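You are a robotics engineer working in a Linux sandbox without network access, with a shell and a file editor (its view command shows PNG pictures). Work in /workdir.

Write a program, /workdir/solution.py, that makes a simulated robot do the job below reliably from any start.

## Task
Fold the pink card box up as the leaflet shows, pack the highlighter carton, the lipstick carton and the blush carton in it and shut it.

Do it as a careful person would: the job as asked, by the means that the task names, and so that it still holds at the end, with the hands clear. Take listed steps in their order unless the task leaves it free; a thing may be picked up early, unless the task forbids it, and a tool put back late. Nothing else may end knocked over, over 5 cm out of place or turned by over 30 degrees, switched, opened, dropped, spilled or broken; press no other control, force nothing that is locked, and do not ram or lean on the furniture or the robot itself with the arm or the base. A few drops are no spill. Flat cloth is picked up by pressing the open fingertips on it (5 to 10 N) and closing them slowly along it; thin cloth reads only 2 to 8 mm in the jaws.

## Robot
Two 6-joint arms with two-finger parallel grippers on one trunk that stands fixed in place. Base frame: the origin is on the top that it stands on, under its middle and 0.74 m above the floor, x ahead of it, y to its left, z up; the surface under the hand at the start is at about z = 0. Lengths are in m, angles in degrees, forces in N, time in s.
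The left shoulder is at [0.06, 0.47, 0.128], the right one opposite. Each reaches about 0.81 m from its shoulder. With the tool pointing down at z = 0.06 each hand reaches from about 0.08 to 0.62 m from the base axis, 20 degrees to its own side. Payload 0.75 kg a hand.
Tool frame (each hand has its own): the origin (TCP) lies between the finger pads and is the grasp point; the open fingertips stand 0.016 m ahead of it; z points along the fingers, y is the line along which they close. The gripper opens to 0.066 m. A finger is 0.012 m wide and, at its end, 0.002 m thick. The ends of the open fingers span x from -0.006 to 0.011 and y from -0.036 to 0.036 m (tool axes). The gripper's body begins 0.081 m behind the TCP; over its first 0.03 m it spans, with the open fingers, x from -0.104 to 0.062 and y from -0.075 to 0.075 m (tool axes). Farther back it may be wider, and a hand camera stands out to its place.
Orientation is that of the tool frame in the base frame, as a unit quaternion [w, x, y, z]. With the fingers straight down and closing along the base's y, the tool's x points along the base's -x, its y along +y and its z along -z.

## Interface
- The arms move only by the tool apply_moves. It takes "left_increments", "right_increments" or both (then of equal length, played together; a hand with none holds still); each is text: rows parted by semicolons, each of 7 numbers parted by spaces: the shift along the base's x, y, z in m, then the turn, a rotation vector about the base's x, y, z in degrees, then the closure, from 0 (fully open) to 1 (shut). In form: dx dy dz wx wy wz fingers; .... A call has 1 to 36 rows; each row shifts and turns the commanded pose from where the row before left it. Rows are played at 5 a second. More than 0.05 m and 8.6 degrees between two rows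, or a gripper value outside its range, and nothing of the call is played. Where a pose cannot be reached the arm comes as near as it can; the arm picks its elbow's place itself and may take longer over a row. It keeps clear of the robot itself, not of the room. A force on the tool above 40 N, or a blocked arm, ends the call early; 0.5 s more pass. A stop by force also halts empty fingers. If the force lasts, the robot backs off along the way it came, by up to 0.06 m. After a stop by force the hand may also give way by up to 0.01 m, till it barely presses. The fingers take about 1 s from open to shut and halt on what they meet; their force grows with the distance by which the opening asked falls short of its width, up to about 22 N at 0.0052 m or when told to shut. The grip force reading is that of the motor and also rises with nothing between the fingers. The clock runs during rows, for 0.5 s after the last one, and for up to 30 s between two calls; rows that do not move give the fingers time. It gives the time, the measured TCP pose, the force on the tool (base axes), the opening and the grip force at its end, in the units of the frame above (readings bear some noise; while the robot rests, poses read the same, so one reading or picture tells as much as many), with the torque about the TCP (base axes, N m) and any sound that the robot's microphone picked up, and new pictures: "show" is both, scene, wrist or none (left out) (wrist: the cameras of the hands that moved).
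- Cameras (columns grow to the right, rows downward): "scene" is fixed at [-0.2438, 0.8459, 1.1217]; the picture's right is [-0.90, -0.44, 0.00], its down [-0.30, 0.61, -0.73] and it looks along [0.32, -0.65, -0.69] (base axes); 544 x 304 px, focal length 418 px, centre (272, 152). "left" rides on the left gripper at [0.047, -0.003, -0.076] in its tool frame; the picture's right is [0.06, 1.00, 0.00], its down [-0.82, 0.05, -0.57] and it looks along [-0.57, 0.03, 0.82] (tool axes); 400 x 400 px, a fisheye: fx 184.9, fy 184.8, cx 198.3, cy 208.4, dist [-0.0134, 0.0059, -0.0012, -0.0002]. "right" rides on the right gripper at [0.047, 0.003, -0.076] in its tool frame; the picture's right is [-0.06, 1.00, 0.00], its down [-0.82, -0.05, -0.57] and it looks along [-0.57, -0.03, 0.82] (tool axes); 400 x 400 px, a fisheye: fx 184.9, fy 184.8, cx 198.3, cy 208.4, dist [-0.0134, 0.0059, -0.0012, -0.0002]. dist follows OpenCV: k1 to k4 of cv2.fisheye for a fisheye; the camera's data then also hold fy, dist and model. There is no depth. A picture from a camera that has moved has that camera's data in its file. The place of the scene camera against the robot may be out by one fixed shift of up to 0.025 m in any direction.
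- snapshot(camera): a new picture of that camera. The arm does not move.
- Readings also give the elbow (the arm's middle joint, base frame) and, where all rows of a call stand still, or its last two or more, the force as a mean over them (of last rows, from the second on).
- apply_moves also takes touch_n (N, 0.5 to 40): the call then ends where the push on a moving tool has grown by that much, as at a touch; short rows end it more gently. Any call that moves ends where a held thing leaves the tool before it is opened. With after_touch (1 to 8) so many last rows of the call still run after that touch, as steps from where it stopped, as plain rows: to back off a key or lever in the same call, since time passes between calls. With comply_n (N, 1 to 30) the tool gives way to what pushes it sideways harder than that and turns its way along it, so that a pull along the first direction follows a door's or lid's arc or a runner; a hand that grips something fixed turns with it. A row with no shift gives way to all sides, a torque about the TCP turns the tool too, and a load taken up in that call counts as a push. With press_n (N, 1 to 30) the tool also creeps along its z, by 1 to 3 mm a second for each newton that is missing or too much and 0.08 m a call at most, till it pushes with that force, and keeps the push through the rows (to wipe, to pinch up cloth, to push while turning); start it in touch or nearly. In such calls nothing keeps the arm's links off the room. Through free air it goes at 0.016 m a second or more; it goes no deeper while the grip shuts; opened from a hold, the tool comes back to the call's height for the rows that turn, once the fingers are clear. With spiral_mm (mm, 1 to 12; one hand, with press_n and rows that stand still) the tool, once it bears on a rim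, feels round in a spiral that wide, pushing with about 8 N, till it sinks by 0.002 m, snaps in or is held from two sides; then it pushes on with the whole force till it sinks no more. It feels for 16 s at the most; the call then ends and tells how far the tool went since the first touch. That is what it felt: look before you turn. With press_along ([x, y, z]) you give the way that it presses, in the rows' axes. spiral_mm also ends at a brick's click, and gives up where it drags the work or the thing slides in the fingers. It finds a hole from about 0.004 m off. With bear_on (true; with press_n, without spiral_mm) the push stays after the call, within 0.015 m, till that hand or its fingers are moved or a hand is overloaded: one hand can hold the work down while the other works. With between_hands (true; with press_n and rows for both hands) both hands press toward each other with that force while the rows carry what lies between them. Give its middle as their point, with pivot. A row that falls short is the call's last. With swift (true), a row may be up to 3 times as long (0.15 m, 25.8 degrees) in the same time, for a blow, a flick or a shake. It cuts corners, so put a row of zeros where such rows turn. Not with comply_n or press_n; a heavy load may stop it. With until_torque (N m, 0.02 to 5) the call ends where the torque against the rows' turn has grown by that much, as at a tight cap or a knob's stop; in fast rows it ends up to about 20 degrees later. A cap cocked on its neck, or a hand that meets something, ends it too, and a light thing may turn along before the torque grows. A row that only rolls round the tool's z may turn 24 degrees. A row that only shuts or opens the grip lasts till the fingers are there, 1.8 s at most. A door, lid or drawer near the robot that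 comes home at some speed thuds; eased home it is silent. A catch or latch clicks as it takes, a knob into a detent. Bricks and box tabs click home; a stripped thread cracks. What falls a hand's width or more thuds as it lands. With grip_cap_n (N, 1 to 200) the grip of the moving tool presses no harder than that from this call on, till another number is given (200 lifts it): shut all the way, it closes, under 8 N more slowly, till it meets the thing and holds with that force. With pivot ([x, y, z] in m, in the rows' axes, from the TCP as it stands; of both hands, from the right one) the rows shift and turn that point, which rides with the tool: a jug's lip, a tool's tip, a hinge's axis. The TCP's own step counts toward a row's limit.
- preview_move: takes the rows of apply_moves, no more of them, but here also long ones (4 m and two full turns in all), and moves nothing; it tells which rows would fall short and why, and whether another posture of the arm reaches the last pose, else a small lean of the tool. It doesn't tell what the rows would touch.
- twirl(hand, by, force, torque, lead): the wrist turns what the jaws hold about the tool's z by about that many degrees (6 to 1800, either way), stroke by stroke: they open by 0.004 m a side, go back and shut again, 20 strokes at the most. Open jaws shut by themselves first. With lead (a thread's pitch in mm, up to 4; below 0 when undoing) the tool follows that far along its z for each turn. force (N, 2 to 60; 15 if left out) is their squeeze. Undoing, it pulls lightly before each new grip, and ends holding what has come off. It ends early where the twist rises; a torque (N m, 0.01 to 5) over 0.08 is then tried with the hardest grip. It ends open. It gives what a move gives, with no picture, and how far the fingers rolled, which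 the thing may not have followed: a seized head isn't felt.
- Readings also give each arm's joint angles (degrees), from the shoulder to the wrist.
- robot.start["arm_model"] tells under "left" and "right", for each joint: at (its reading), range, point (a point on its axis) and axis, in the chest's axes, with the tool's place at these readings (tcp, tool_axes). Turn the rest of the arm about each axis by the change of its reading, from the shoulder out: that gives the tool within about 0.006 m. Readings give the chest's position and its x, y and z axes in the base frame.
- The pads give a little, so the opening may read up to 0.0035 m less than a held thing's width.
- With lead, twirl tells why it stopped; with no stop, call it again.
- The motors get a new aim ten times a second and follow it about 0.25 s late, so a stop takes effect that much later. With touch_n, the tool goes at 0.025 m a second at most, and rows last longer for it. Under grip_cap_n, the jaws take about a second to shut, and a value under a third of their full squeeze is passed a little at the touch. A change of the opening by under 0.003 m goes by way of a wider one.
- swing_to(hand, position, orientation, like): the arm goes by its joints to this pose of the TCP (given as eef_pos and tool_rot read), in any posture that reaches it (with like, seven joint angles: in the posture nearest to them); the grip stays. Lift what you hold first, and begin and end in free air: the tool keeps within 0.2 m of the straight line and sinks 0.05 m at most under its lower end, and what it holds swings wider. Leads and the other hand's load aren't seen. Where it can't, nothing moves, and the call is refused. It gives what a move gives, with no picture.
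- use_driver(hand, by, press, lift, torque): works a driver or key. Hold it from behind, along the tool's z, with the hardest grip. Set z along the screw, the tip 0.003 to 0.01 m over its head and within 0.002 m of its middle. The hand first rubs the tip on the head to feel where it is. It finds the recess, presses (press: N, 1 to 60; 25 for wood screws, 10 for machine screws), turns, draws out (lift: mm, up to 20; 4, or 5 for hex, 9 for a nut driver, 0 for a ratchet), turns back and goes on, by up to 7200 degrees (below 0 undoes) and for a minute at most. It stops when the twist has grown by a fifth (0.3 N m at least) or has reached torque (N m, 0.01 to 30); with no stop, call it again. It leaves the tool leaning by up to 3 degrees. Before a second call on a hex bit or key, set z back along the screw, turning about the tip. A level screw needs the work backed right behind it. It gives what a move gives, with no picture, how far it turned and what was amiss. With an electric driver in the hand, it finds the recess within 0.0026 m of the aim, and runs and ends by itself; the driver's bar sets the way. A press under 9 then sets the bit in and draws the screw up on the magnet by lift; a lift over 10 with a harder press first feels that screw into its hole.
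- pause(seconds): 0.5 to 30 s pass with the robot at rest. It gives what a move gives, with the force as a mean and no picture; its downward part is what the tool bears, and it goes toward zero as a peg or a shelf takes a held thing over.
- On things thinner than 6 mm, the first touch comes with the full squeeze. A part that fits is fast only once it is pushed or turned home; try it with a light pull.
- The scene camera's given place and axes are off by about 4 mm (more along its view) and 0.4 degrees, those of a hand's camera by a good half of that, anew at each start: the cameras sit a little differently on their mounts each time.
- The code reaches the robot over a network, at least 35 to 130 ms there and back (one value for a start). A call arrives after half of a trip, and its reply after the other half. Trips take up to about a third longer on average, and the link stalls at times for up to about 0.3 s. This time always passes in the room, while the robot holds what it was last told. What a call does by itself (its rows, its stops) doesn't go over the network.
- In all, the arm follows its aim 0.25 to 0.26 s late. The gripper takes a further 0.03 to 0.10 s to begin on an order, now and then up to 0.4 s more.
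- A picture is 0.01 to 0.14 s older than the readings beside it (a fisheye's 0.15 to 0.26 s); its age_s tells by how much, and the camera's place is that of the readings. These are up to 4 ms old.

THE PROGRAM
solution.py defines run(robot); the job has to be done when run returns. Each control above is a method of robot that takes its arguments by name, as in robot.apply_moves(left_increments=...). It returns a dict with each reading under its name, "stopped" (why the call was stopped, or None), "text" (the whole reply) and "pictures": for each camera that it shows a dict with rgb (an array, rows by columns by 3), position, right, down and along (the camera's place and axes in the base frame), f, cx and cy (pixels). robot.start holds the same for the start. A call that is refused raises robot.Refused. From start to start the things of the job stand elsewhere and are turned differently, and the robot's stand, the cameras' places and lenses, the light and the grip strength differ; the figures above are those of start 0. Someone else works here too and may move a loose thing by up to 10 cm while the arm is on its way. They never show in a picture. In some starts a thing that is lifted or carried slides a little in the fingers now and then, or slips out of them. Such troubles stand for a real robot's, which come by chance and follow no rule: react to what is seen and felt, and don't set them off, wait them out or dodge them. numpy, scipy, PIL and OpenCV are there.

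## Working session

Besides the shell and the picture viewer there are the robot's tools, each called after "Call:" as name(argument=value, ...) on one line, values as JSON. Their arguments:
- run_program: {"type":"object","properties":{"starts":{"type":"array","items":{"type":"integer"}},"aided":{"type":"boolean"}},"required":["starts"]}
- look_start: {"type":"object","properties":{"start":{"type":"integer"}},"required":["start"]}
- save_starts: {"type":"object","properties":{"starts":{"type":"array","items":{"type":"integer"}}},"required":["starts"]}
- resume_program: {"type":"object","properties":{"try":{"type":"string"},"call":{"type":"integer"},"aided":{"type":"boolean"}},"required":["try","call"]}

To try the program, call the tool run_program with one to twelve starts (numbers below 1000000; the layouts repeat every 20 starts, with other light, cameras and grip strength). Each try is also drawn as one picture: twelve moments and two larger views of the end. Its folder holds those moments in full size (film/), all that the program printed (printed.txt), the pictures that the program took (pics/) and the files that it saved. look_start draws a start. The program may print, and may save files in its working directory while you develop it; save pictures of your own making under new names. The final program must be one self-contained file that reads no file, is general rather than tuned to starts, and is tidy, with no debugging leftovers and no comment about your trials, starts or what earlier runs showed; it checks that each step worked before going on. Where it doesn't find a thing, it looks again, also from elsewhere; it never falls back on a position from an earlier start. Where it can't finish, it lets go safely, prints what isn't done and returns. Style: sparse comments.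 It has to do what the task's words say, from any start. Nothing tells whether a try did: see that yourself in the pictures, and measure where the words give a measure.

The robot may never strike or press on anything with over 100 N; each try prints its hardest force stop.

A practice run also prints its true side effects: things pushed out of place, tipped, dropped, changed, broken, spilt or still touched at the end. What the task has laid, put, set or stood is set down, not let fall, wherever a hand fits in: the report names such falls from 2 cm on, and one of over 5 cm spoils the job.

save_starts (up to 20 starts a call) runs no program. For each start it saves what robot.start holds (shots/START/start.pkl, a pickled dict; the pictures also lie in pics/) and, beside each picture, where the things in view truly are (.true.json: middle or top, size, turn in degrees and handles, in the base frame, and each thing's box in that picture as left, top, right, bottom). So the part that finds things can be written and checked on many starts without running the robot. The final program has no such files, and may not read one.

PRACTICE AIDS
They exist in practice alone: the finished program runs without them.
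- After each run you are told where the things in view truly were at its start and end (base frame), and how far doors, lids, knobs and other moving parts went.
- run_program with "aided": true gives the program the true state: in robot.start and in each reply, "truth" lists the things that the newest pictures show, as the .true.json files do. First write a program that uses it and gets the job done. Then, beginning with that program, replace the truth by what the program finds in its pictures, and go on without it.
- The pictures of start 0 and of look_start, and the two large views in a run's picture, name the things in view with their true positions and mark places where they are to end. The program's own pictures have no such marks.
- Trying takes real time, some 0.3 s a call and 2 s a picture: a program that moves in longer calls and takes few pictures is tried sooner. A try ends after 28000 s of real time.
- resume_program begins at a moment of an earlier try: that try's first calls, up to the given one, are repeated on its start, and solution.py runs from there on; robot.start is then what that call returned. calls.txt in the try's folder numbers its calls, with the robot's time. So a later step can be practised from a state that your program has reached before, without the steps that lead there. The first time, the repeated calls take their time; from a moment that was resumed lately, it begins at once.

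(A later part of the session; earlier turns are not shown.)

Call:
run_program(starts=[118,108,105,107,112,114,116,119,110,103], aided=true)

```text
start 118: the program ran to its end; ended at 1004 s after 386 calls; force stops 0; side effects: none; picture: runs/042_start118/film.png
truly, at the start (base frame, m): pink card box middle [0.186, 0.026, 0.001], turned -119.0 degrees; highlighter carton middle [0.076, -0.251, 0.017], turned -86.0 degrees; pink card box inside top [0.188, 0.025, 0.003], turned -119.0 degrees; lipstick carton middle [0.164, -0.253, 0.019], turned -97.0 degrees; blush carton middle [0.251, -0.256, 0.017], turned -100.0 degrees; pink card box back wall middle [0.267, -0.019, 0.001], turned to -0.0 degrees (shut 90.0, open 0.0); pink card box lid middle [0.343, -0.061, 0.001], turned to -0.0 degrees (shut 90.0, open 0.0); pink card box left back ear middle [0.323, 0.084, 0.001], turned to 0.0 degrees (shut 90.0, open 0.0); white wash cloth middle [0.305, -0.442, 0.019], its own corners [[0.378, -0.394, 0.003], [0.371, -0.505, 0.003], [0.236, -0.401, 0.003], [0.378, -0.367, 0.013]], 36% lying open; pink card box left lid wing middle [0.398, 0.031, 0.001], turned to 0.0 degrees (shut 90.0, open 0.0); pink card box right back ear middle [0.21, -0.121, 0.001], turned to 0.0 degrees (shut 90.0, open 0.0); pink card box right lid wing middle [0.295, -0.156, 0.001], turned to 0.0 degrees (shut 90.0, open 0.0); pink card box left side middle [0.243, 0.129, 0.001], turned to -0.0 degrees (shut 90.0, open 0.0); pink card box lid flap middle [0.416, -0.101, 0.001], turned to 0.0 degrees (shut 90.0, open 0.0); pink card box right side middle [0.129, -0.077, 0.001], turned to -0.0 degrees (shut 90.0, open 0.0); pink card box front wall middle [0.106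, 0.07, 0.001], turned to -0.0 degrees (shut 90.0, open 0.0)
truly, at the end (base frame, m): pink card box inside top [0.24, 0.027, 0.003], turned -9.0 degrees; narrow work board middle [0.164, -0.253, 0.004], turned -92.0 degrees; white wash cloth middle [0.305, -0.442, 0.019], its own corners [[0.378, -0.394, 0.003], [0.371, -0.505, 0.003], [0.236, -0.401, 0.003], [0.378, -0.367, 0.013]], 36% lying open; pink card box back wall middle [0.25, 0.091, 0.028], turned to 87.7 degrees (shut 90.0, open 0.0); pink card box wall top middle [0.23, -0.037, 0.054], turned to 83.5 degrees (shut 90.0, open 0.0); pink card box lid middle [0.241, 0.032, 0.053], turned to 93.4 degrees (shut 90.0, open 0.0); pink card box front wall middle [0.23, -0.04, 0.028], turned to 89.5 degrees (shut 90.0, open 0.0); pink card box inner wall middle [0.231, -0.034, 0.029], turned to 95.6 degrees (shut 90.0, open 0.0); pink card box lid flap middle [0.231, -0.03, 0.029], turned to 86.4 degrees (shut 90.0, open 0.0); pink card box left lid wing middle [0.154, 0.042, 0.033], turned to 89.1 degrees (shut 90.0, open 0.0); pink card box left side middle [0.149, 0.039, 0.028], turned to 89.7 degrees (shut 90.0, open 0.0); pink card box right side middle [0.33, 0.011, 0.028], turned to 89.4 degrees (shut 90.0, open 0.0); box leaflet middle [0.593, -0.031, 0.133], turned -85.0 degrees
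truly, parts that move: pink card box back wall turns from 90 (shut) to 0 (open) degrees: -0 at the start, -1.3 to 87.7 on the way, 87.7 at the end; pink card box lid turns from 90 (shut) to 0 (open) degrees: -0 at the start, -0.8 to 93.4 on the way, 93.4 at the end; pink card box left back ear turns from 90 (shut) to 0 (open) degrees: 0 at the start, -80.4 to 161.3 on the way, 89.5 at the end; pink card box left lid wing turns from 90 (shut) to 0 (open) degrees: 0 at the start, 0 to 172 on the way, 89.1 at the end; pink card box right back ear turns from 90 (shut) to 0 (open) degrees: 0 at the start, -80.4 to 162.3 on the way, 89.5 at the end; pink card box right lid wing turns from 90 (shut) to 0 (open) degrees: 0 at the start, 0 to 171.3 on the way, 88.8 at the end; pink card box left side turns from 90 (shut) to 0 (open) degrees: -0 at the start, -0 to 163.4 on the way, 89.7 at the end; pink card box lid flap turns from 90 (shut) to 0 (open) degrees: 0 at the start, 0 to 106.8 on the way, 86.4 at the end

start 108: the program ran to its end; ended at 937 s after 355 calls; force stops 0; side effects: none; picture: runs/042_start108/film.png
truly, at the start (base frame, m): pink card box middle [0.155, -0.092, 0.001], turned -103.0 degrees; highlighter carton middle [0.054, -0.334, 0.017], turned -80.0 degrees; pink card box inside top [0.156, -0.092, 0.003], turned -103.0 degrees; lipstick carton middle [0.142, -0.329, 0.019], turned -91.0 degrees; blush carton middle [0.229, -0.323, 0.017], turned -94.0 degrees; white wash cloth middle [0.305, -0.492, 0.019], its own corners [[0.378, -0.444, 0.003], [0.371, -0.555, 0.003], [0.236, -0.451, 0.003], [0.378, -0.417, 0.013]], 36% lying open; pink card box right lid wing middle [0.309, -0.237, 0.001], turned to 0.0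 degrees (shut 90.0, open 0.0); pink card box right back ear middle [0.217, -0.227, 0.001], turned to 0.0 degrees (shut 90.0, open 0.0); narrow work board middle [0.142, -0.329, 0.004], turned -86.0 degrees; pink card box lid middle [0.33, -0.132, 0.001], turned to -0.0 degrees (shut 90.0, open 0.0); pink card box lid flap middle [0.411, -0.151, 0.001], turned to 0.0 degrees (shut 90.0, open 0.0); pink card box right side middle [0.128, -0.207, 0.001], turned to -0.0 degrees (shut 90.0, open 0.0); pink card box back wall middle [0.244, -0.112, 0.001], turned to -0.0 degrees (shut 90.0, open 0.0)
truly, at the end (base frame, m): pink card box inside top [0.247, 0.024, 0.003], turned -11.0 degrees; narrow work board middle [0.142, -0.328, 0.004], turned -86.0 degrees; pink card box back wall middle [0.259, 0.088, 0.028], turned to 87.7 degrees (shut 90.0, open 0.0); white wash cloth middle [0.305, -0.492, 0.019], its own corners [[0.378, -0.444, 0.003], [0.371, -0.555, 0.003], [0.236, -0.451, 0.003], [0.378, -0.417, 0.013]], 36% lying open; pink card box wall top middle [0.234, -0.04, 0.054], turned to 84.3 degrees (shut 90.0, open 0.0); pink card box lid middle [0.248, 0.028, 0.053], turned to 93.0 degrees (shut 90.0, open 0.0); pink card box front wall middle [0.234, -0.042, 0.028], turned to 89.5 degrees (shut 90.0, open 0.0); pink card box inner wall middle [0.235, -0.036, 0.029], turned to 94.8 degrees (shut 90.0, open 0.0); pink card box lid flap middle [0.236, -0.033, 0.03], turned to 86.8 degrees (shut 90.0, open 0.0); pink card box left lid wing middle [0.161, 0.042, 0.033], turned to 89.5 degrees (shut 90.0, open 0.0); pink card box left side middle [0.157, 0.04, 0.028], turned to 89.7 degrees (shut 90.0, open 0.0); pink card box right side middle [0.336, 0.004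, 0.028], turned to 89.4 degrees (shut 90.0, open 0.0); box leaflet middle [0.581, 0.036, 0.133], turned -88.0 degrees
truly, parts that move: pink card box right lid wing turns from 90 (shut) to 0 (open) degrees: 0 at the start, 0 to 172 on the way, 89.9 at the end; pink card box right back ear turns from 90 (shut) to 0 (open) degrees: 0 at the start, -80.4 to 162.8 on the way, 89.5 at the end; pink card box lid turns from 90 (shut) to 0 (open) degrees: -0 at the start, -5.1 to 93 on the way, 93 at the end; pink card box lid flap turns from 90 (shut) to 0 (open) degrees: 0 at the start, 0 to 101.9 on the way, 86.8 at the end; pink card box right side turns from 90 (shut) to 0 (open) degrees: -0 at the start, -0 to 163.5 on the way, 89.4 at the end; pink card box back wall turns from 90 (shut) to 0 (open) degrees: -0 at the start, -1.3 to 87.7 on the way, 87.7 at the end; pink card box right front ear turns from 90 (shut) to 0 (open) degrees: -0 at the start, -79.7 to 163.4 on the way, 89.6 at the end; pink card box left lid wing turns from 90 (shut) to 0 (open) degrees: 0 at the start, 0 to 172 on the way, 89.5 at the end

start 105: the program ran to its end; ended at 919 s after 361 calls; force stops 0; side effects: none; picture: runs/042_start105/film.png
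truly, at the start (base frame, m): pink card box middle [0.189, -0.044, 0.001], turned -112.0 degrees; highlighter carton middle [0.047, -0.306, 0.017], turned -84.0 degrees; pink card box inside top [0.191, -0.045, 0.003], turned -112.0 degrees; lipstick carton middle [0.135, -0.306, 0.019], turned -95.0 degrees; blush carton middle [0.223, -0.307, 0.017], turned -98.0 degrees; white wash cloth middle [0.305, -0.492, 0.019], its own corners [[0.377, -0.445, 0.003], [0.37, -0.555, 0.003], [0.236, -0.451, 0.003], [0.378, -0.417, 0.013]], 36% lying open; narrow work board middle [0.135, -0.306, 0.004], turned -90.0 degrees; pink card box right lid wing middle [0.318, -0.213, 0.001], turned to 0.0 degrees (shut 90.0, open 0.0); pink card box right back ear middle [0.229, -0.188, 0.001], turned to 0.0 degrees (shut 90.0, open 0.0); pink card box right side middle [0.145, -0.153, 0.001], turned to -0.0 degrees (shut 90.0, open 0.0); pink card box lid flap middle [0.432, -0.144, 0.001], turned to 0.0 degrees (shut 90.0, open 0.0); pink card box lid middle [0.356, -0.113, 0.001], turned to -0.0 degrees (shut 90.0, open 0.0); pink card box back wall middle [0.275, -0.079, 0.001], turned to -0.0 degrees (shut 90.0, open 0.0); white tray middle [0.125, -0.712, 0.018], turned -90.0 degrees; lilac tray middle [0.44, -0.755, 0.018], turned -90.0 degrees; pink card box right front ear middle [0.06, -0.118, 0.001], turned to -0.0 degrees (shut 90.0, open 0.0)
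truly, at the end (base frame, m): pink card box inside top [0.236, 0.022, 0.003], turned -10.0 degrees; narrow work board middle [0.135, -0.306, 0.004], turned -90.0 degrees; pink card box back wall middle [0.247, 0.086, 0.028], turned to 87.6 degrees (shut 90.0, open 0.0); pink card box wall top middle [0.225, -0.042, 0.054], turned to 85.1 degrees (shut 90.0, open 0.0); white wash cloth middle [0.305, -0.492, 0.019], its own corners [[0.377, -0.445, 0.003], [0.37, -0.555, 0.003], [0.236, -0.451, 0.003], [0.378, -0.417, 0.013]], 36% lying open; pink card box lid middle [0.237, 0.027, 0.054], turned to 92.0 degrees (shut 90.0, open 0.0); pink card box front wall middle [0.225, -0.044, 0.028], turned to 89.5 degrees (shut 90.0, open 0.0); pink card box inner wall middle [0.226, -0.038, 0.028], turned to 94.1 degrees (shut 90.0, open 0.0); pink card box lid flap middle [0.226, -0.035, 0.032], turned to 87.7 degrees (shut 90.0, open 0.0); pink card box left lid wing middle [0.15, 0.039, 0.034], turned to 89.3 degrees (shut 90.0, open 0.0); pink card box left side middle [0.146, 0.036, 0.028], turned to 89.8 degrees (shut 90.0, open 0.0); pink card box right side middle [0.326, 0.005, 0.028], turned to 89.7 degrees (shut 90.0, open 0.0); box leaflet middle [0.613, -0.127, 0.133], turned -91.0 degrees
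truly, parts that move: pink card box right lid wing turns from 90 (shut) to 0 (open) degrees: 0 at the start, 0 to 172 on the way, 90 at the end; pink card box right back ear turns from 90 (shut) to 0 (open) degrees: 0 at the start, -80.4 to 162 on the way, 89.5 at the end; pink card box right side turns from 90 (shut) to 0 (open) degrees: -0 at the start, -0 to 163.4 on the way, 89.7 at the end; pink card box lid flap turns from 90 (shut) to 0 (open) degrees: 0 at the start, 0 to 103.5 on the way, 87.7 at the end; pink card box lid turns from 90 (shut) to 0 (open) degrees: -0 at the start, -4.7 to 92 on the way, 92 at the end; pink card box back wall turns from 90 (shut) to 0 (open) degrees: -0 at the start, -1.3 to 87.6 on the way, 87.6 at the end; pink card box right front ear turns from 90 (shut) to 0 (open) degrees: -0 at the start, -79.8 to 161.3 on the way, 89.6 at the end; pink card box left lid wing turns from 90 (shut) to 0 (open) degrees: 0 at the start, 0 to 172 on the way, 89.3 at the end

start 107: the program ran to its end; ended at 919 s after 364 calls; force stops 0; side effects: none; picture: runs/042_start107/film.png
truly, at the start (base frame, m): pink card box middle [0.16, -0.064, 0.001], turned -104.0 degrees; highlighter carton middle [0.029, -0.314, 0.017], turned -88.0 degrees; pink card box inside top [0.162, -0.064, 0.003], turned -104.0 degrees; lipstick carton middle [0.117, -0.32, 0.019], turned -99.0 degrees; blush carton middle [0.205, -0.326, 0.017], turned -102.0 degrees; pink card box left back ear middle [0.278, 0.028, 0.001], turned to 0.0 degrees (shut 90.0, open 0.0); pink card box left lid wing middle [0.364, -0.005, 0.001], turned to 0.0 degrees (shut 90.0, open 0.0); pink card box back wall middle [0.25, -0.086, 0.001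], turned to -0.0 degrees (shut 90.0, open 0.0); pink card box left side middle [0.189, 0.05, 0.001], turned to -0.0 degrees (shut 90.0, open 0.0); pink card box lid middle [0.334, -0.108, 0.001], turned to -0.0 degrees (shut 90.0, open 0.0); pink card box lid flap middle [0.415, -0.128, 0.001], turned to 0.0 degrees (shut 90.0, open 0.0); pink card box left front ear middle [0.1, 0.073, 0.001], turned to -0.0 degrees (shut 90.0, open 0.0); white wash cloth middle [0.305, -0.492, 0.019], its own corners [[0.377, -0.445, 0.003], [0.37, -0.555, 0.003], [0.236, -0.451, 0.003], [0.378, -0.417, 0.013]], 36% lying open; pink card box right back ear middle [0.22, -0.2, 0.001], turned to 0.0 degrees (shut 90.0, open 0.0); pink card box right lid wing middle [0.311, -0.212, 0.001], turned to 0.0 degrees (shut 90.0, open 0.0); pink card box front wall middle [0.071, -0.041, 0.001], turned to -0.0 degrees (shut 90.0, open 0.0)
truly, at the end (base frame, m): pink card box inside top [0.241, 0.024, 0.003], turned -10.0 degrees; narrow work board middle [0.117, -0.32, 0.004], turned -94.0 degrees; pink card box back wall middle [0.253, 0.089, 0.028], turned to 87.7 degrees (shut 90.0, open 0.0); white wash cloth middle [0.305, -0.492, 0.019], its own corners [[0.377, -0.445, 0.003], [0.37, -0.555, 0.003], [0.236, -0.451, 0.003], [0.378, -0.417, 0.013]], 36% lying open; pink card box wall top middle [0.23, -0.039, 0.054], turned to 85.7 degrees (shut 90.0, open 0.0); pink card box lid middle [0.242, 0.029, 0.053], turned to 92.8 degrees (shut 90.0, open 0.0); pink card box front wall middle [0.229, -0.042, 0.028], turned to 89.5 degrees (shut 90.0, open 0.0); pink card box inner wall middle [0.23, -0.036, 0.028], turned to 93.4 degrees (shut 90.0, open 0.0); pink card box lid flap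 middle [0.231, -0.032, 0.031], turned to 87.0 degrees (shut 90.0, open 0.0); pink card box left lid wing middle [0.155, 0.042, 0.034], turned to 89.4 degrees (shut 90.0, open 0.0); pink card box left side middle [0.151, 0.039, 0.028], turned to 89.9 degrees (shut 90.0, open 0.0); pink card box right side middle [0.331, 0.007, 0.028], turned to 89.4 degrees (shut 90.0, open 0.0); box leaflet middle [0.582, -0.026, 0.133], turned -91.0 degrees
truly, parts that move: pink card box left back ear turns from 90 (shut) to 0 (open) degrees: 0 at the start, -80.4 to 161.4 on the way, 89.5 at the end; pink card box left lid wing turns from 90 (shut) to 0 (open) degrees: 0 at the start, 0 to 172 on the way, 89.4 at the end; pink card box back wall turns from 90 (shut) to 0 (open) degrees: -0 at the start, -1.3 to 87.7 on the way, 87.7 at the end; pink card box left side turns from 90 (shut) to 0 (open) degrees: -0 at the start, -0 to 163.5 on the way, 89.9 at the end; pink card box lid turns from 90 (shut) to 0 (open) degrees: -0 at the start, -7.2 to 92.8 on the way, 92.8 at the end; pink card box lid flap turns from 90 (shut) to 0 (open) degrees: 0 at the start, 0 to 108.6 on the way, 87 at the end; pink card box left front ear turns from 90 (shut) to 0 (open) degrees: -0 at the start, -79.9 to 162.8 on the way, 89.6 at the end; pink card box right back ear turns from 90 (shut) to 0 (open) degrees: 0 at the start, -80.4 to 162.9 on the way, 89.5 at the end

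start 112: the program ran to its end; ended at 964 s after 378 calls; force stops 0; side effects: none; picture: runs/042_start112/film.png
truly, at the start (base frame, m): pink card box middle [0.168, -0.041, 0.001], turned -66.0 degrees; highlighter carton middle [0.028, -0.312, 0.017], turned -84.0 degrees; pink card box inside top [0.17, -0.04, 0.003], turned -66.0 degrees; lipstick carton middle [0.116, -0.311, 0.019], turned -95.0 degrees; blush carton middle [0.204, -0.311, 0.017], turned -98.0 degrees; pink card box back wall middle [0.253, -0.004, 0.001], turned to -0.0 degrees (shut 90.0, open 0.0); pink card box lid middle [0.333, 0.031, 0.001], turned to -0.0 degrees (shut 90.0, open 0.0); pink card box right lid wing middle [0.379, -0.066, 0.001], turned to 0.0 degrees (shut 90.0, open 0.0); pink card box right back ear middle [0.299, -0.112, 0.001], turned to 0.0 degrees (shut 90.0, open 0.0); pink card box left lid wing middle [0.293, 0.13, 0.001], turned to 0.0 degrees (shut 90.0, open 0.0); pink card box left back ear middle [0.205, 0.103, 0.001], turned to 0.0 degrees (shut 90.0, open 0.0); pink card box lid flap middle [0.409, 0.064, 0.001], turned to 0.0 degrees (shut 90.0, open 0.0); pink card box right side middle [0.215, -0.149, 0.001], turned to -0.0 degrees (shut 90.0, open 0.0); pink card box left side middle [0.121, 0.067, 0.001], turned to -0.0 degrees (shut 90.0, open 0.0); pink card box front wall middle [0.084, -0.078, 0.001], turned to -0.0 degrees (shut 90.0, open 0.0); white wash cloth middle [0.305, -0.492, 0.019], its own corners [[0.378, -0.444, 0.003], [0.371, -0.555, 0.003], [0.236, -0.451, 0.003], [0.378, -0.417, 0.013]], 36% lying open
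truly, at the end (base frame, m): pink card box inside top [0.243, 0.023, 0.003], turned -10.0 degrees; narrow work board middle [0.116, -0.311, 0.004], turned -90.0 degrees; pink card box back wall middle [0.254, 0.087, 0.028], turned to 87.6 degrees (shut 90.0, open 0.0); white wash cloth middle [0.305, -0.492, 0.019], its own corners [[0.378, -0.444, 0.003], [0.371, -0.555, 0.003], [0.236, -0.451, 0.003], [0.378, -0.417, 0.013]], 36% lying open; pink card box wall top middle [0.232, -0.041, 0.054], turned to 84.8 degrees (shut 90.0, open 0.0); pink card box lid middle [0.244, 0.028, 0.055], turned to 91.5 degrees (shut 90.0, open 0.0); pink card box front wall middle [0.232, -0.044, 0.028], turned to 89.5 degrees (shut 90.0, open 0.0); pink card box lid flap middle [0.234, -0.034, 0.034], turned to 88.1 degrees (shut 90.0, open 0.0); pink card box inner wall middle [0.233, -0.038, 0.028], turned to 94.4 degrees (shut 90.0, open 0.0); pink card box left lid wing middle [0.157, 0.039, 0.035], turned to 88.9 degrees (shut 90.0, open 0.0); pink card box left side middle [0.153, 0.037, 0.028], turned to 89.7 degrees (shut 90.0, open 0.0); pink card box right side middle [0.333, 0.006, 0.028], turned to 89.7 degrees (shut 90.0, open 0.0); box leaflet middle [0.605, -0.036, 0.133], turned -92.0 degrees
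truly, parts that move: pink card box back wall turns from 90 (shut) to 0 (open) degrees: -0 at the start, -1.2 to 87.6 on the way, 87.6 at the end; pink card box lid turns from 90 (shut) to 0 (open) degrees: -0 at the start, -1.4 to 91.6 on the way, 91.5 at the end; pink card box right lid wing turns from 90 (shut) to 0 (open) degrees: 0 at the start, 0 to 171.7 on the way, 89.7 at the end; pink card box right back ear turns from 90 (shut) to 0 (open) degrees: 0 at the start, -80.4 to 163.5 on the way, 89.5 at the end; pink card box left lid wing turns from 90 (shut) to 0 (open) degrees: 0 at the start, 0 to 171.2 on the way, 88.9 at the end; pink card box left back ear turns from 90 (shut) to 0 (open) degrees: 0 at the start, -80.4 to 162.5 on the way, 89.5 at the end; pink card box lid flap turns from 90 (shut) to 0 (open) degrees: 0 at the start, 0 to 104.1 on the way, 88.1 at the end; pink card box right side turns from 90 (shut) to 0 (open) degrees: -0 at the start, -0 to 163.4 on the way, 89.7 at the end

start 114: the program ran to its end; ended at 959 s after 374 calls; force stops 0; side effects: none; picture: runs/042_start114/film.png
truly, at the start (base frame, m): pink card box middle [0.155, 0.01, 0.001], turned -113.0 degrees; highlighter carton middle [0.027, -0.253, 0.017], turned -83.0 degrees; pink card box inside top [0.156, 0.009, 0.003], turned -113.0 degrees; lipstick carton middle [0.115, -0.252, 0.019], turned -94.0 degrees; blush carton middle [0.203, -0.25, 0.017], turned -97.0 degrees; white wash cloth middle [0.305, -0.442, 0.019], its own corners [[0.377, -0.395, 0.003], [0.37, -0.505, 0.003], [0.236, -0.401, 0.003], [0.378, -0.367, 0.013]], 36% lying open; white tray middle [0.125, -0.662, 0.018], turned -90.0 degrees; lilac tray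 middle [0.44, -0.705, 0.018], turned -90.0 degrees; narrow work board middle [0.115, -0.252, 0.004], turned -89.0 degrees; pink card box right lid wing middle [0.28, -0.161, 0.001], turned to 0.0 degrees (shut 90.0, open 0.0); pink card box left side middle [0.202, 0.118, 0.001], turned to -0.0 degrees (shut 90.0, open 0.0)
truly, at the end (base frame, m): pink card box inside top [0.242, 0.029, 0.003], turned -9.0 degrees; white wash cloth middle [0.305, -0.442, 0.019], its own corners [[0.377, -0.395, 0.003], [0.37, -0.505, 0.003], [0.236, -0.401, 0.003], [0.378, -0.367, 0.013]], 36% lying open; narrow work board middle [0.115, -0.251, 0.004], turned -89.0 degrees; pink card box back wall middle [0.252, 0.093, 0.028], turned to 87.7 degrees (shut 90.0, open 0.0); pink card box wall top middle [0.232, -0.035, 0.054], turned to 84.4 degrees (shut 90.0, open 0.0); pink card box lid middle [0.242, 0.033, 0.053], turned to 93.4 degrees (shut 90.0, open 0.0); pink card box front wall middle [0.231, -0.038, 0.028], turned to 89.5 degrees (shut 90.0, open 0.0); pink card box inner wall middle [0.232, -0.032, 0.029], turned to 94.8 degrees (shut 90.0, open 0.0); pink card box lid flap middle [0.233, -0.028, 0.029], turned to 86.4 degrees (shut 90.0, open 0.0); pink card box left lid wing middle [0.155, 0.044, 0.033], turned to 89.2 degrees (shut 90.0, open 0.0); pink card box left side middle [0.151, 0.041, 0.028], turned to 89.7 degrees (shut 90.0, open 0.0); pink card box right side middle [0.332, 0.013, 0.028], turned to 89.4 degrees (shut 90.0, open 0.0); box leaflet middle [0.597, 0.027, 0.133], turned -88.0 degrees
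truly, parts that move: pink card box right lid wing turns from 90 (shut) to 0 (open) degrees: 0 at the start, 0 to 170.1 on the way, 89.1 at the end; pink card box left side turns from 90 (shut) to 0 (open) degrees: -0 at the start, -0 to 163.4 on the way, 89.7 at the end; pink card box right back ear turns from 90 (shut) to 0 (open) degrees: 0 at the start, -80.4 to 162 on the way, 89.5 at the end; pink card box lid flap turns from 90 (shut) to 0 (open) degrees: 0 at the start, 0 to 106.2 on the way, 86.4 at the end; pink card box lid turns from 90 (shut) to 0 (open) degrees: -0 at the start, -2.4 to 93.4 on the way, 93.4 at the end; pink card box right side turns from 90 (shut) to 0 (open) degrees: -0 at the start, -0 to 163.2 on the way, 89.4 at the end; pink card box back wall turns from 90 (shut) to 0 (open) degrees: -0 at the start, -1.3 to 87.7 on the way, 87.7 at the end; pink card box right front ear turns from 90 (shut) to 0 (open) degrees: -0 at the start, -78.9 to 163.9 on the way, 89.6 at the end

start 116: the program ran to its end; ended at 922 s after 360 calls; force stops 0; side effects: none; picture: runs/042_start116/film.png
truly, at the start (base frame, m): pink card box middle [0.166, -0.055, 0.001], turned -100.0 degrees; highlighter carton middle [0.082, -0.3, 0.017], turned -82.0 degrees; pink card box inside top [0.167, -0.055, 0.003], turned -100.0 degrees; lipstick carton middle [0.17, -0.296, 0.019], turned -93.0 degrees; blush carton middle [0.257, -0.292, 0.017], turned -96.0 degrees; white wash cloth middle [0.305, -0.492, 0.019], its own corners [[0.377, -0.445, 0.003], [0.37, -0.555, 0.003], [0.236, -0.451, 0.003], [0.378, -0.417, 0.013]], 36% lying open; pink card box right lid wing middle [0.326, -0.193, 0.001], turned to 0.0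 degrees (shut 90.0, open 0.0); narrow work board middle [0.17, -0.296, 0.004], turned -88.0 degrees; pink card box right back ear middle [0.234, -0.187, 0.001], turned to 0.0 degrees (shut 90.0, open 0.0); pink card box lid flap middle [0.424, -0.102, 0.001], turned to 0.0 degrees (shut 90.0, open 0.0); lilac tray middle [0.44, -0.755, 0.018], turned -90.0 degrees; pink card box lid middle [0.342, -0.087, 0.001], turned to -0.0 degrees (shut 90.0, open 0.0); box leaflet middle [0.583, -0.067, 0.133], turned -84.0 degrees; pink card box right side middle [0.144, -0.17, 0.001], turned to -0.0 degrees (shut 90.0, open 0.0)
truly, at the end (base frame, m): pink card box inside top [0.245, 0.024, 0.003], turned -9.0 degrees; narrow work board middle [0.17, -0.296, 0.004], turned -88.0 degrees; pink card box back wall middle [0.255, 0.088, 0.028], turned to 87.6 degrees (shut 90.0, open 0.0); pink card box wall top middle [0.235, -0.04, 0.054], turned to 85.3 degrees (shut 90.0, open 0.0); white wash cloth middle [0.305, -0.492, 0.019], its own corners [[0.377, -0.445, 0.003], [0.37, -0.555, 0.003], [0.236, -0.451, 0.003], [0.378, -0.417, 0.013]], 36% lying open; pink card box lid middle [0.246, 0.029, 0.055], turned to 91.2 degrees (shut 90.0, open 0.0); pink card box front wall middle [0.235, -0.043, 0.028], turned to 89.5 degrees (shut 90.0, open 0.0); pink card box lid flap middle [0.236, -0.033, 0.034], turned to 88.4 degrees (shut 90.0, open 0.0); pink card box inner wall middle [0.236, -0.036, 0.028], turned to 93.9 degrees (shut 90.0, open 0.0); pink card box left lid wing middle [0.159, 0.039, 0.035], turned to 89.3 degrees (shut 90.0, open 0.0); pink card box left side middle [0.155, 0.037, 0.028], turned to 89.8 degrees (shut 90.0, open 0.0); pink card box right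 side middle [0.335, 0.008, 0.028], turned to 89.6 degrees (shut 90.0, open 0.0); box leaflet middle [0.583, -0.067, 0.133], turned -84.0 degrees
truly, parts that move: pink card box right lid wing turns from 90 (shut) to 0 (open) degrees: 0 at the start, 0 to 172 on the way, 91.7 at the end; pink card box right back ear turns from 90 (shut) to 0 (open) degrees: 0 at the start, -80.4 to 162.2 on the way, 89.5 at the end; pink card box lid flap turns from 90 (shut) to 0 (open) degrees: 0 at the start, 0 to 102.2 on the way, 88.4 at the end; pink card box lid turns from 90 (shut) to 0 (open) degrees: -0 at the start, -0.3 to 91.2 on the way, 91.2 at the end; pink card box right side turns from 90 (shut) to 0 (open) degrees: -0 at the start, -0 to 163.3 on the way, 89.6 at the end; pink card box back wall turns from 90 (shut) to 0 (open) degrees: -0 at the start, -1.3 to 87.6 on the way, 87.6 at the end; pink card box right front ear turns from 90 (shut) to 0 (open) degrees: -0 at the start, -79.2 to 163.7 on the way, 89.6 at the end; pink card box front wall turns from 90 (shut) to 0 (open) degrees: -0 at the start, -0.1 to 90.5 on the way, 89.5 at the end

start 119: the program ran to its end; ended at 948 s after 364 calls; force stops 0; side effects: none; picture: runs/042_start119/film.png
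truly, at the start (base frame, m): pink card box middle [0.161, -0.035, 0.001], turned -80.0 degrees; highlighter carton middle [0.086, -0.31, 0.017], turned -85.0 degrees; pink card box inside top [0.162, -0.035, 0.003], turned -80.0 degrees; lipstick carton middle [0.174, -0.312, 0.019], turned -96.0 degrees; blush carton middle [0.262, -0.314, 0.017], turned -99.0 degrees; white wash cloth middle [0.305, -0.492, 0.019], its own corners [[0.378, -0.444, 0.003], [0.371, -0.555, 0.003], [0.236, -0.451, 0.003], [0.378, -0.417, 0.013]], 36% lying open; narrow work board middle [0.174, -0.312, 0.004], turned -91.0 degrees; pink card box right back ear middle [0.272, -0.134, 0.001], turned to 0.0 degrees (shut 90.0, open 0.0); pink card box right side middle [0.182, -0.151, 0.001], turned to -0.0 degrees (shut 90.0, open 0.0); pink card box right lid wing middle [0.36, -0.107, 0.001], turned to 0.0 degrees (shut 90.0, open 0.0); pink card box right front ear middle [0.091, -0.167, 0.001], turned to -0.0 degrees (shut 90.0, open 0.0); box leaflet middle [0.585, -0.093, 0.133], turned -83.0 degrees; pink card box left lid wing middle [0.321, 0.103, 0.001], turned to 0.0 degrees (shut 90.0, open 0.0); pink card box back wall middle [0.251, -0.018, 0.001], turned to -0.0 degrees (shut 90.0, open 0.0)
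truly, at the end (base frame, m): pink card box inside top [0.241, 0.025, 0.003], turned -10.0 degrees; narrow work board middle [0.174, -0.312, 0.004], turned -91.0 degrees; pink card box back wall middle [0.252, 0.09, 0.028], turned to 87.8 degrees (shut 90.0, open 0.0); pink card box wall top middle [0.23, -0.038, 0.054], turned to 84.5 degrees (shut 90.0, open 0.0); white wash cloth middle [0.305, -0.492, 0.019], its own corners [[0.378, -0.444, 0.003], [0.371, -0.555, 0.003], [0.236, -0.451, 0.003], [0.378, -0.417, 0.013]], 36% lying open; pink card box lid middle [0.242, 0.03, 0.051], turned to 94.4 degrees (shut 90.0, open 0.0); pink card box front wall middle [0.23, -0.041, 0.028], turned to 89.5 degrees (shut 90.0, open 0.0); pink card box inner wall middle [0.231, -0.035, 0.028], turned to 94.6 degrees (shut 90.0, open 0.0); pink card box left lid wing middle [0.155, 0.042, 0.032], turned to 90.0 degrees (shut 90.0, open 0.0); pink card box left side middle [0.15, 0.039, 0.028], turned to 89.6 degrees (shut 90.0, open 0.0); pink card box right side middle [0.331, 0.009, 0.028], turned to 89.8 degrees (shut 90.0, open 0.0); box leaflet middle [0.585, -0.093, 0.133], turned -83.0 degrees
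truly, parts that move: pink card box right back ear turns from 90 (shut) to 0 (open) degrees: 0 at the start, -80.4 to 162.4 on the way, 89.5 at the end; pink card box right side turns from 90 (shut) to 0 (open) degrees: -0 at the start, -0 to 163.2 on the way, 89.8 at the end; pink card box right lid wing turns from 90 (shut) to 0 (open) degrees: 0 at the start, 0 to 172 on the way, 90.3 at the end; pink card box right front ear turns from 90 (shut) to 0 (open) degrees: -0 at the start, -79.3 to 162.6 on the way, 89.6 at the end; pink card box left lid wing turns from 90 (shut) to 0 (open) degrees: 0 at the start, 0 to 172 on the way, 90 at the end; pink card box back wall turns from 90 (shut) to 0 (open) degrees: -0 at the start, -1.3 to 87.8 on the way, 87.8 at the end; pink card box lid turns from 90 (shut) to 0 (open) degrees: -0 at the start, -0.4 to 94.4 on the way, 94.4 at the end; pink card box front wall turns from 90 (shut) to 0 (open) degrees: -0 at the start, -0.1 to 90.5 on the way, 89.5 at the end

start 110: the program ran to its end; ended at 1022 s after 395 calls; force stops 0; side effects: none; picture: runs/042_start110/film.png
truly, at the start (base frame, m): pink card box middle [0.186, -0.053, 0.001], turned -65.0 degrees; highlighter carton middle [0.291, -0.328, 0.017], turned 97.0 degrees; pink card box inside top [0.187, -0.052, 0.003], turned -65.0 degrees; lipstick carton middle [0.203, -0.33, 0.019], turned 86.0 degrees; blush carton middle [0.115, -0.332, 0.017], turned 83.0 degrees; white wash cloth middle [0.305, -0.492, 0.019], its own corners [[0.378, -0.444, 0.003], [0.371, -0.555, 0.003], [0.236, -0.451, 0.003], [0.378, -0.417, 0.013]], 36% lying open; narrow work board middle [0.203, -0.33, 0.004], turned 91.0 degrees; pink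 card box right side middle [0.236, -0.159, 0.001], turned to -0.0 degrees (shut 90.0, open 0.0); lilac tray middle [0.44, -0.755, 0.018], turned -90.0 degrees; pink card box right back ear middle [0.319, -0.12, 0.001], turned to 0.0 degrees (shut 90.0, open 0.0); pink card box right front ear middle [0.153, -0.198, 0.001], turned to -0.0 degrees (shut 90.0, open 0.0)
truly, at the end (base frame, m): pink card box inside top [0.238, 0.022, 0.003], turned -11.0 degrees; narrow work board middle [0.203, -0.33, 0.004], turned 91.0 degrees; pink card box back wall middle [0.25, 0.086, 0.028], turned to 87.7 degrees (shut 90.0, open 0.0); white wash cloth middle [0.305, -0.492, 0.019], its own corners [[0.378, -0.444, 0.003], [0.371, -0.555, 0.003], [0.236, -0.451, 0.003], [0.378, -0.417, 0.013]], 36% lying open; pink card box wall top middle [0.226, -0.042, 0.054], turned to 85.1 degrees (shut 90.0, open 0.0); pink card box lid middle [0.239, 0.027, 0.052], turned to 94.0 degrees (shut 90.0, open 0.0); pink card box front wall middle [0.226, -0.044, 0.028], turned to 89.5 degrees (shut 90.0, open 0.0); pink card box inner wall middle [0.227, -0.038, 0.028], turned to 94.1 degrees (shut 90.0, open 0.0); pink card box left lid wing middle [0.153, 0.04, 0.032], turned to 89.5 degrees (shut 90.0, open 0.0); pink card box left side middle [0.148, 0.037, 0.028], turned to 89.9 degrees (shut 90.0, open 0.0); pink card box right side middle [0.328, 0.004, 0.028], turned to 89.8 degrees (shut 90.0, open 0.0); box leaflet middle [0.589, -0.044, 0.133], turned -96.0 degrees
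truly, parts that move: pink card box right side turns from 90 (shut) to 0 (open) degrees: -0 at the start, -0 to 163 on the way, 89.8 at the end; pink card box right back ear turns from 90 (shut) to 0 (open) degrees: 0 at the start, -80.4 to 162.4 on the way, 89.5 at the end; pink card box right front ear turns from 90 (shut) to 0 (open) degrees: -0 at the start, -78.7 to 163 on the way, 89.6 at the end; pink card box right lid wing turns from 90 (shut) to 0 (open) degrees: 0 at the start, 0 to 172 on the way, 91.1 at the end; pink card box front wall turns from 90 (shut) to 0 (open) degrees: -0 at the start, -0.1 to 90.5 on the way, 89.5 at the end; pink card box wall top turns from 90 (shut) to 0 (open) degrees: -0 at the start, -0 to 98.3 on the way, 85.1 at the end; pink card box back wall turns from 90 (shut) to 0 (open) degrees: -0 at the start, -1.3 to 87.7 on the way, 87.7 at the end; pink card box inner wall turns from 90 (shut) to 0 (open) degrees: -0 at the start, -0 to 107.3 on the way, 94.1 at the end

start 103: the program ran to its end; ended at 1024 s after 396 calls; force stops 0; side effects: none; picture: runs/042_start103/film.png
truly, at the start (base frame, m): pink card box middle [0.169, 0.031, 0.001], turned -102.0 degrees; highlighter carton middle [0.059, -0.241, 0.017], turned -84.0 degrees; pink card box inside top [0.171, 0.031, 0.003], turned -102.0 degrees; lipstick carton middle [0.147, -0.242, 0.019], turned -95.0 degrees; blush carton middle [0.235, -0.242, 0.017], turned -98.0 degrees; white wash cloth middle [0.305, -0.442, 0.019], its own corners [[0.378, -0.394, 0.003], [0.371, -0.505, 0.003], [0.236, -0.401, 0.003], [0.378, -0.367, 0.013]], 36% lying open; narrow work board middle [0.147, -0.242, 0.004], turned -90.0 degrees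; pink card box right lid wing middle [0.326, -0.111, 0.001], turned to 0.0 degrees (shut 90.0, open 0.0); pink card box left back ear middle [0.282, 0.127, 0.001], turned to 0.0 degrees (shut 90.0, open 0.0); pink card box right back ear middle [0.235, -0.102, 0.001], turned to 0.0 degrees (shut 90.0, open 0.0); pink card box left lid wing middle [0.37, 0.099, 0.001], turned to 0.0 degrees (shut 90.0, open 0.0); pink card box left side middle [0.193, 0.146, 0.001], turned to -0.0 degrees (shut 90.0, open 0.0)
truly, at the end (base frame, m): pink card box inside top [0.243, 0.025, 0.003], turned -9.0 degrees; narrow work board middle [0.147, -0.242, 0.004], turned -90.0 degrees; white wash cloth middle [0.305, -0.442, 0.019], its own corners [[0.378, -0.394, 0.003], [0.371, -0.505, 0.003], [0.236, -0.401, 0.003], [0.378, -0.367, 0.013]], 36% lying open; pink card box back wall middle [0.254, 0.089, 0.028], turned to 87.7 degrees (shut 90.0, open 0.0); pink card box wall top middle [0.233, -0.039, 0.054], turned to 85.3 degrees (shut 90.0, open 0.0); pink card box lid middle [0.244, 0.029, 0.052], turned to 93.9 degrees (shut 90.0, open 0.0); pink card box front wall middle [0.233, -0.042, 0.028], turned to 89.5 degrees (shut 90.0, open 0.0); pink card box inner wall middle [0.234, -0.036, 0.028], turned to 93.9 degrees (shut 90.0, open 0.0); pink card box lid flap middle [0.235, -0.032, 0.028], turned to 85.9 degrees (shut 90.0, open 0.0); pink card box left lid wing middle [0.158, 0.04, 0.032], turned to 90.0 degrees (shut 90.0, open 0.0); pink card box left side middle [0.153, 0.037, 0.028], turned to 89.6 degrees (shut 90.0, open 0.0); pink card box right side middle [0.333, 0.009, 0.028], turned to 89.8 degrees (shut 90.0, open 0.0); box leaflet middle [0.581, -0.022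, 0.133], turned -84.0 degrees
truly, parts that move: pink card box right lid wing turns from 90 (shut) to 0 (open) degrees: 0 at the start, 0 to 172 on the way, 90.5 at the end; pink card box left back ear turns from 90 (shut) to 0 (open) degrees: 0 at the start, -80.4 to 162.1 on the way, 89.5 at the end; pink card box right back ear turns from 90 (shut) to 0 (open) degrees: 0 at the start, -80.4 to 162.5 on the way, 89.5 at the end; pink card box left lid wing turns from 90 (shut) to 0 (open) degrees: 0 at the start, 0 to 172 on the way, 90 at the end; pink card box left side turns from 90 (shut) to 0 (open) degrees: -0 at the start, -0 to 163.5 on the way, 89.6 at the end; pink card box right side turns from 90 (shut) to 0 (open) degrees: -0 at the start, -0 to 163.5 on the way, 89.8 at the end; pink card box lid turns from 90 (shut) to 0 (open) degrees: -0 at the start, -2.3 to 93.9 on the way, 93.9 at the end; pink card box back wall turns from 90 (shut) to 0 (open) degrees: -0 at the start, -1.3 to 87.7 on the way, 87.7 at the end
```

```bash
cd /workdir; W=150 ./pa 042
```

```text
## runs/042_start103
== 1 raising the right side t=91
   While raising the right side: the box does not come to where the hands can fold it
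== 5 rolling over and locking the front wall t=478
   find_box [266. 45.4 72.1] err [ 0.2 -3.3 -0.4] 0.96 
== 13 shutting the lid t=962
   find_box [242.6 21. 80.3] err [ 0.8 -1.7 -0.2] 1.00 f=47(86)
   ALL DONE
   t=1024 real 1460
   glance 0.69@7 0.74@6 0.85@9 | cartons 0.27 0.394 0.58 0.31 0.69 0.061 0.61 0.73 0.39 0.090 0.44 0.29
## runs/042_start105
== 13 shutting the lid t=857
   find_box [239.8 20.3 80. ] err [-0.5 0.2 0.4] 0.99 f=45(88)
   ALL DONE
   t=919 real 1319
   glance 0.65@6 0.71@7 0.80@12 | cartons 0.41 0.597 0.68 0.41 0.72 0.126 0.64 0.75 0.42 0.135 0.44 0.32
## runs/042_start107
== 5 rolling over and locking the front wall t=384
   #142 roll_front |r[-37 -21 25] e[0.6 0.5 2. ] F[-3 1 1] ['stopped in row 4 (right hand): the held thing left the tool; '] iw=44
== 13 shutting the lid t=857
   find_box [240.4 23.3 80.1] err [-1.5 -0.5 0.2] 0.99 f=47(87)
   ALL DONE
   t=918 real 1256
   glance 0.58@6 0.65@7 0.82@11 | cartons 0.24 0.529 0.59 0.34 0.71 0.095 0.65 0.78 0.41 0.166 0.43 0.32
## runs/042_start108
== 1 raising the right side t=86
   find_box [166.4 6.9 1.7] err [ 0.4 -1.1 -0.3] 0.97 rfe=-28(-40)
== 2 raising the left side t=158
   find_box [167.3 7.1 1.3] err [0.3 0.1 0.2] 0.97 rfe=-28(-40)
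== 3 turning in the back ears t=207
   find_box [257.7 50.1 103.6] err [ 0.7 0.1 -0.5] 1.00 rfe=-28(-40)
   find_box [257.3 51.1 103.9] err [ 1.4 0.1 -0.1] 0.98 rfe=-28(-39)
== 13 shutting the lid t=874
   find_box [243.9 22.3 78.9] err [ 0.9 0.3 -0.1] 0.89 f=46(87)
   ALL DONE
   t=937 real 1257
   glance 0.76@2 0.77@6 0.79@3 | cartons 0.31 0.284 0.68 0.29 0.69 0.036 0.62 0.65 0.40 0.085 0.41 0.29
## runs/042_start110
== 11 packing the highlighter carton t=799
   #297 pack |r[-186 -49 83] e[-187.7 -94.7 -1.4] F[5 -4 1] ['stopped in row 8 (right hand): the held thing left the tool; '] high(273 -240 14 -171/9)
   While packing the highlighter carton: stopped in row 8 (right hand): the held thing left the tool; 
== 11 packing the highlighter carton t=832
   While packing the highlighter carton: the highlighter carton seems to have been moved
== 13 shutting the lid t=960
   find_box [240.9 22.5 80.1] err [-1.4 0.4 0.1] 0.99 f=49(86)
   ALL DONE
   t=1022 real 1425
   glance 0.51@7 0.62@6 0.80@4 | cartons 0.40 0.564 0.59 0.41 0.72 0.147 0.59 0.14 0.59 0.138 0.09 0.12 0.51 0.086
## runs/042_start112
== 1 raising the right side t=85
   find_box [164.9 7. 2.7] err [-0.9 -0.9 0.8] 0.96 rfe=-28(-39)
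== 2 raising the left side t=174
   find_box [166.2 7.8 2.3] err [-0.6 -0.1 0.4] 0.97 rfe=-28(-39) lfe=-28(-39)
== 3 turning in the back ears t=223
   find_box [256.9 52. 104.1] err [-0.9 0.1 0.3] 0.99 rfe=-28(-39) lfe=-28(-39)
   find_box [257.1 52.4 103.8] err [-0.7 0.5 0.9] 0.98 rfe=-28(-39) lfe=-28(-39)
== 11 packing the highlighter carton t=795
   While packing the highlighter carton: the highlighter carton seems to have been moved
== 13 shutting the lid t=901
   find_box [239.3 21.5 80.8] err [-1.5 0.5 0.9] 0.98 f=49(88)
   ALL DONE
   t=964 real 1265
   glance 0.56@6 0.62@3 0.69@7 | cartons 0.42 0.303 0.63 0.36 0.69 0.053 0.08 0.11 0.61 0.040 0.48 0.70 0.38 0.093
## runs/042_start114
== 13 shutting the lid t=897
   find_box [239.3 21.8 80.3] err [ 0.8 -1.7 0.6] 1.00 f=46(86)
   ALL DONE
   t=959 real 1287
   glance 0.63@6 0.78@9 0.82@11 | cartons 0.27 0.598 0.60 0.33 0.70 0.119 0.62 0.79 0.42 0.161 0.45 0.32
## runs/042_start116
== 13 shutting the lid t=861
   find_box [239.4 21.6 80.6] err [ 0.2 -1.1 0.5] 0.99 f=47(88)
   ALL DONE
   t=922 real 1266
   glance 0.62@6 0.69@7 0.85@9 | cartons 0.39 0.624 0.64 0.41 0.69 0.080 0.64 0.76 0.40 0.113 0.44 0.31
## runs/042_start118
== 13 shutting the lid t=941
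   find_box [239.5 22.1 81.1] err [-1.2 -0. 0.3] 0.89 f=45(86)
   ALL DONE
   t=1004 real 1333
   glance 0.71@6 0.79@9 0.80@2 | cartons 0.47 0.683 0.67 0.37 0.71 0.098 0.63 0.75 0.43 0.136 0.46 0.33
## runs/042_start119
== 13 shutting the lid t=886
   find_box [242.4 21.1 80.3] err [-0.2 -0.6 0.1] 1.00 f=47(85)
   ALL DONE
   t=948 real 1340
   glance 0.79@11 0.79@7 0.80@6 | cartons 0.37 0.447 0.64 0.31 0.67 0.067 0.57 0.74 0.40 0.090 0.44 0.31
```

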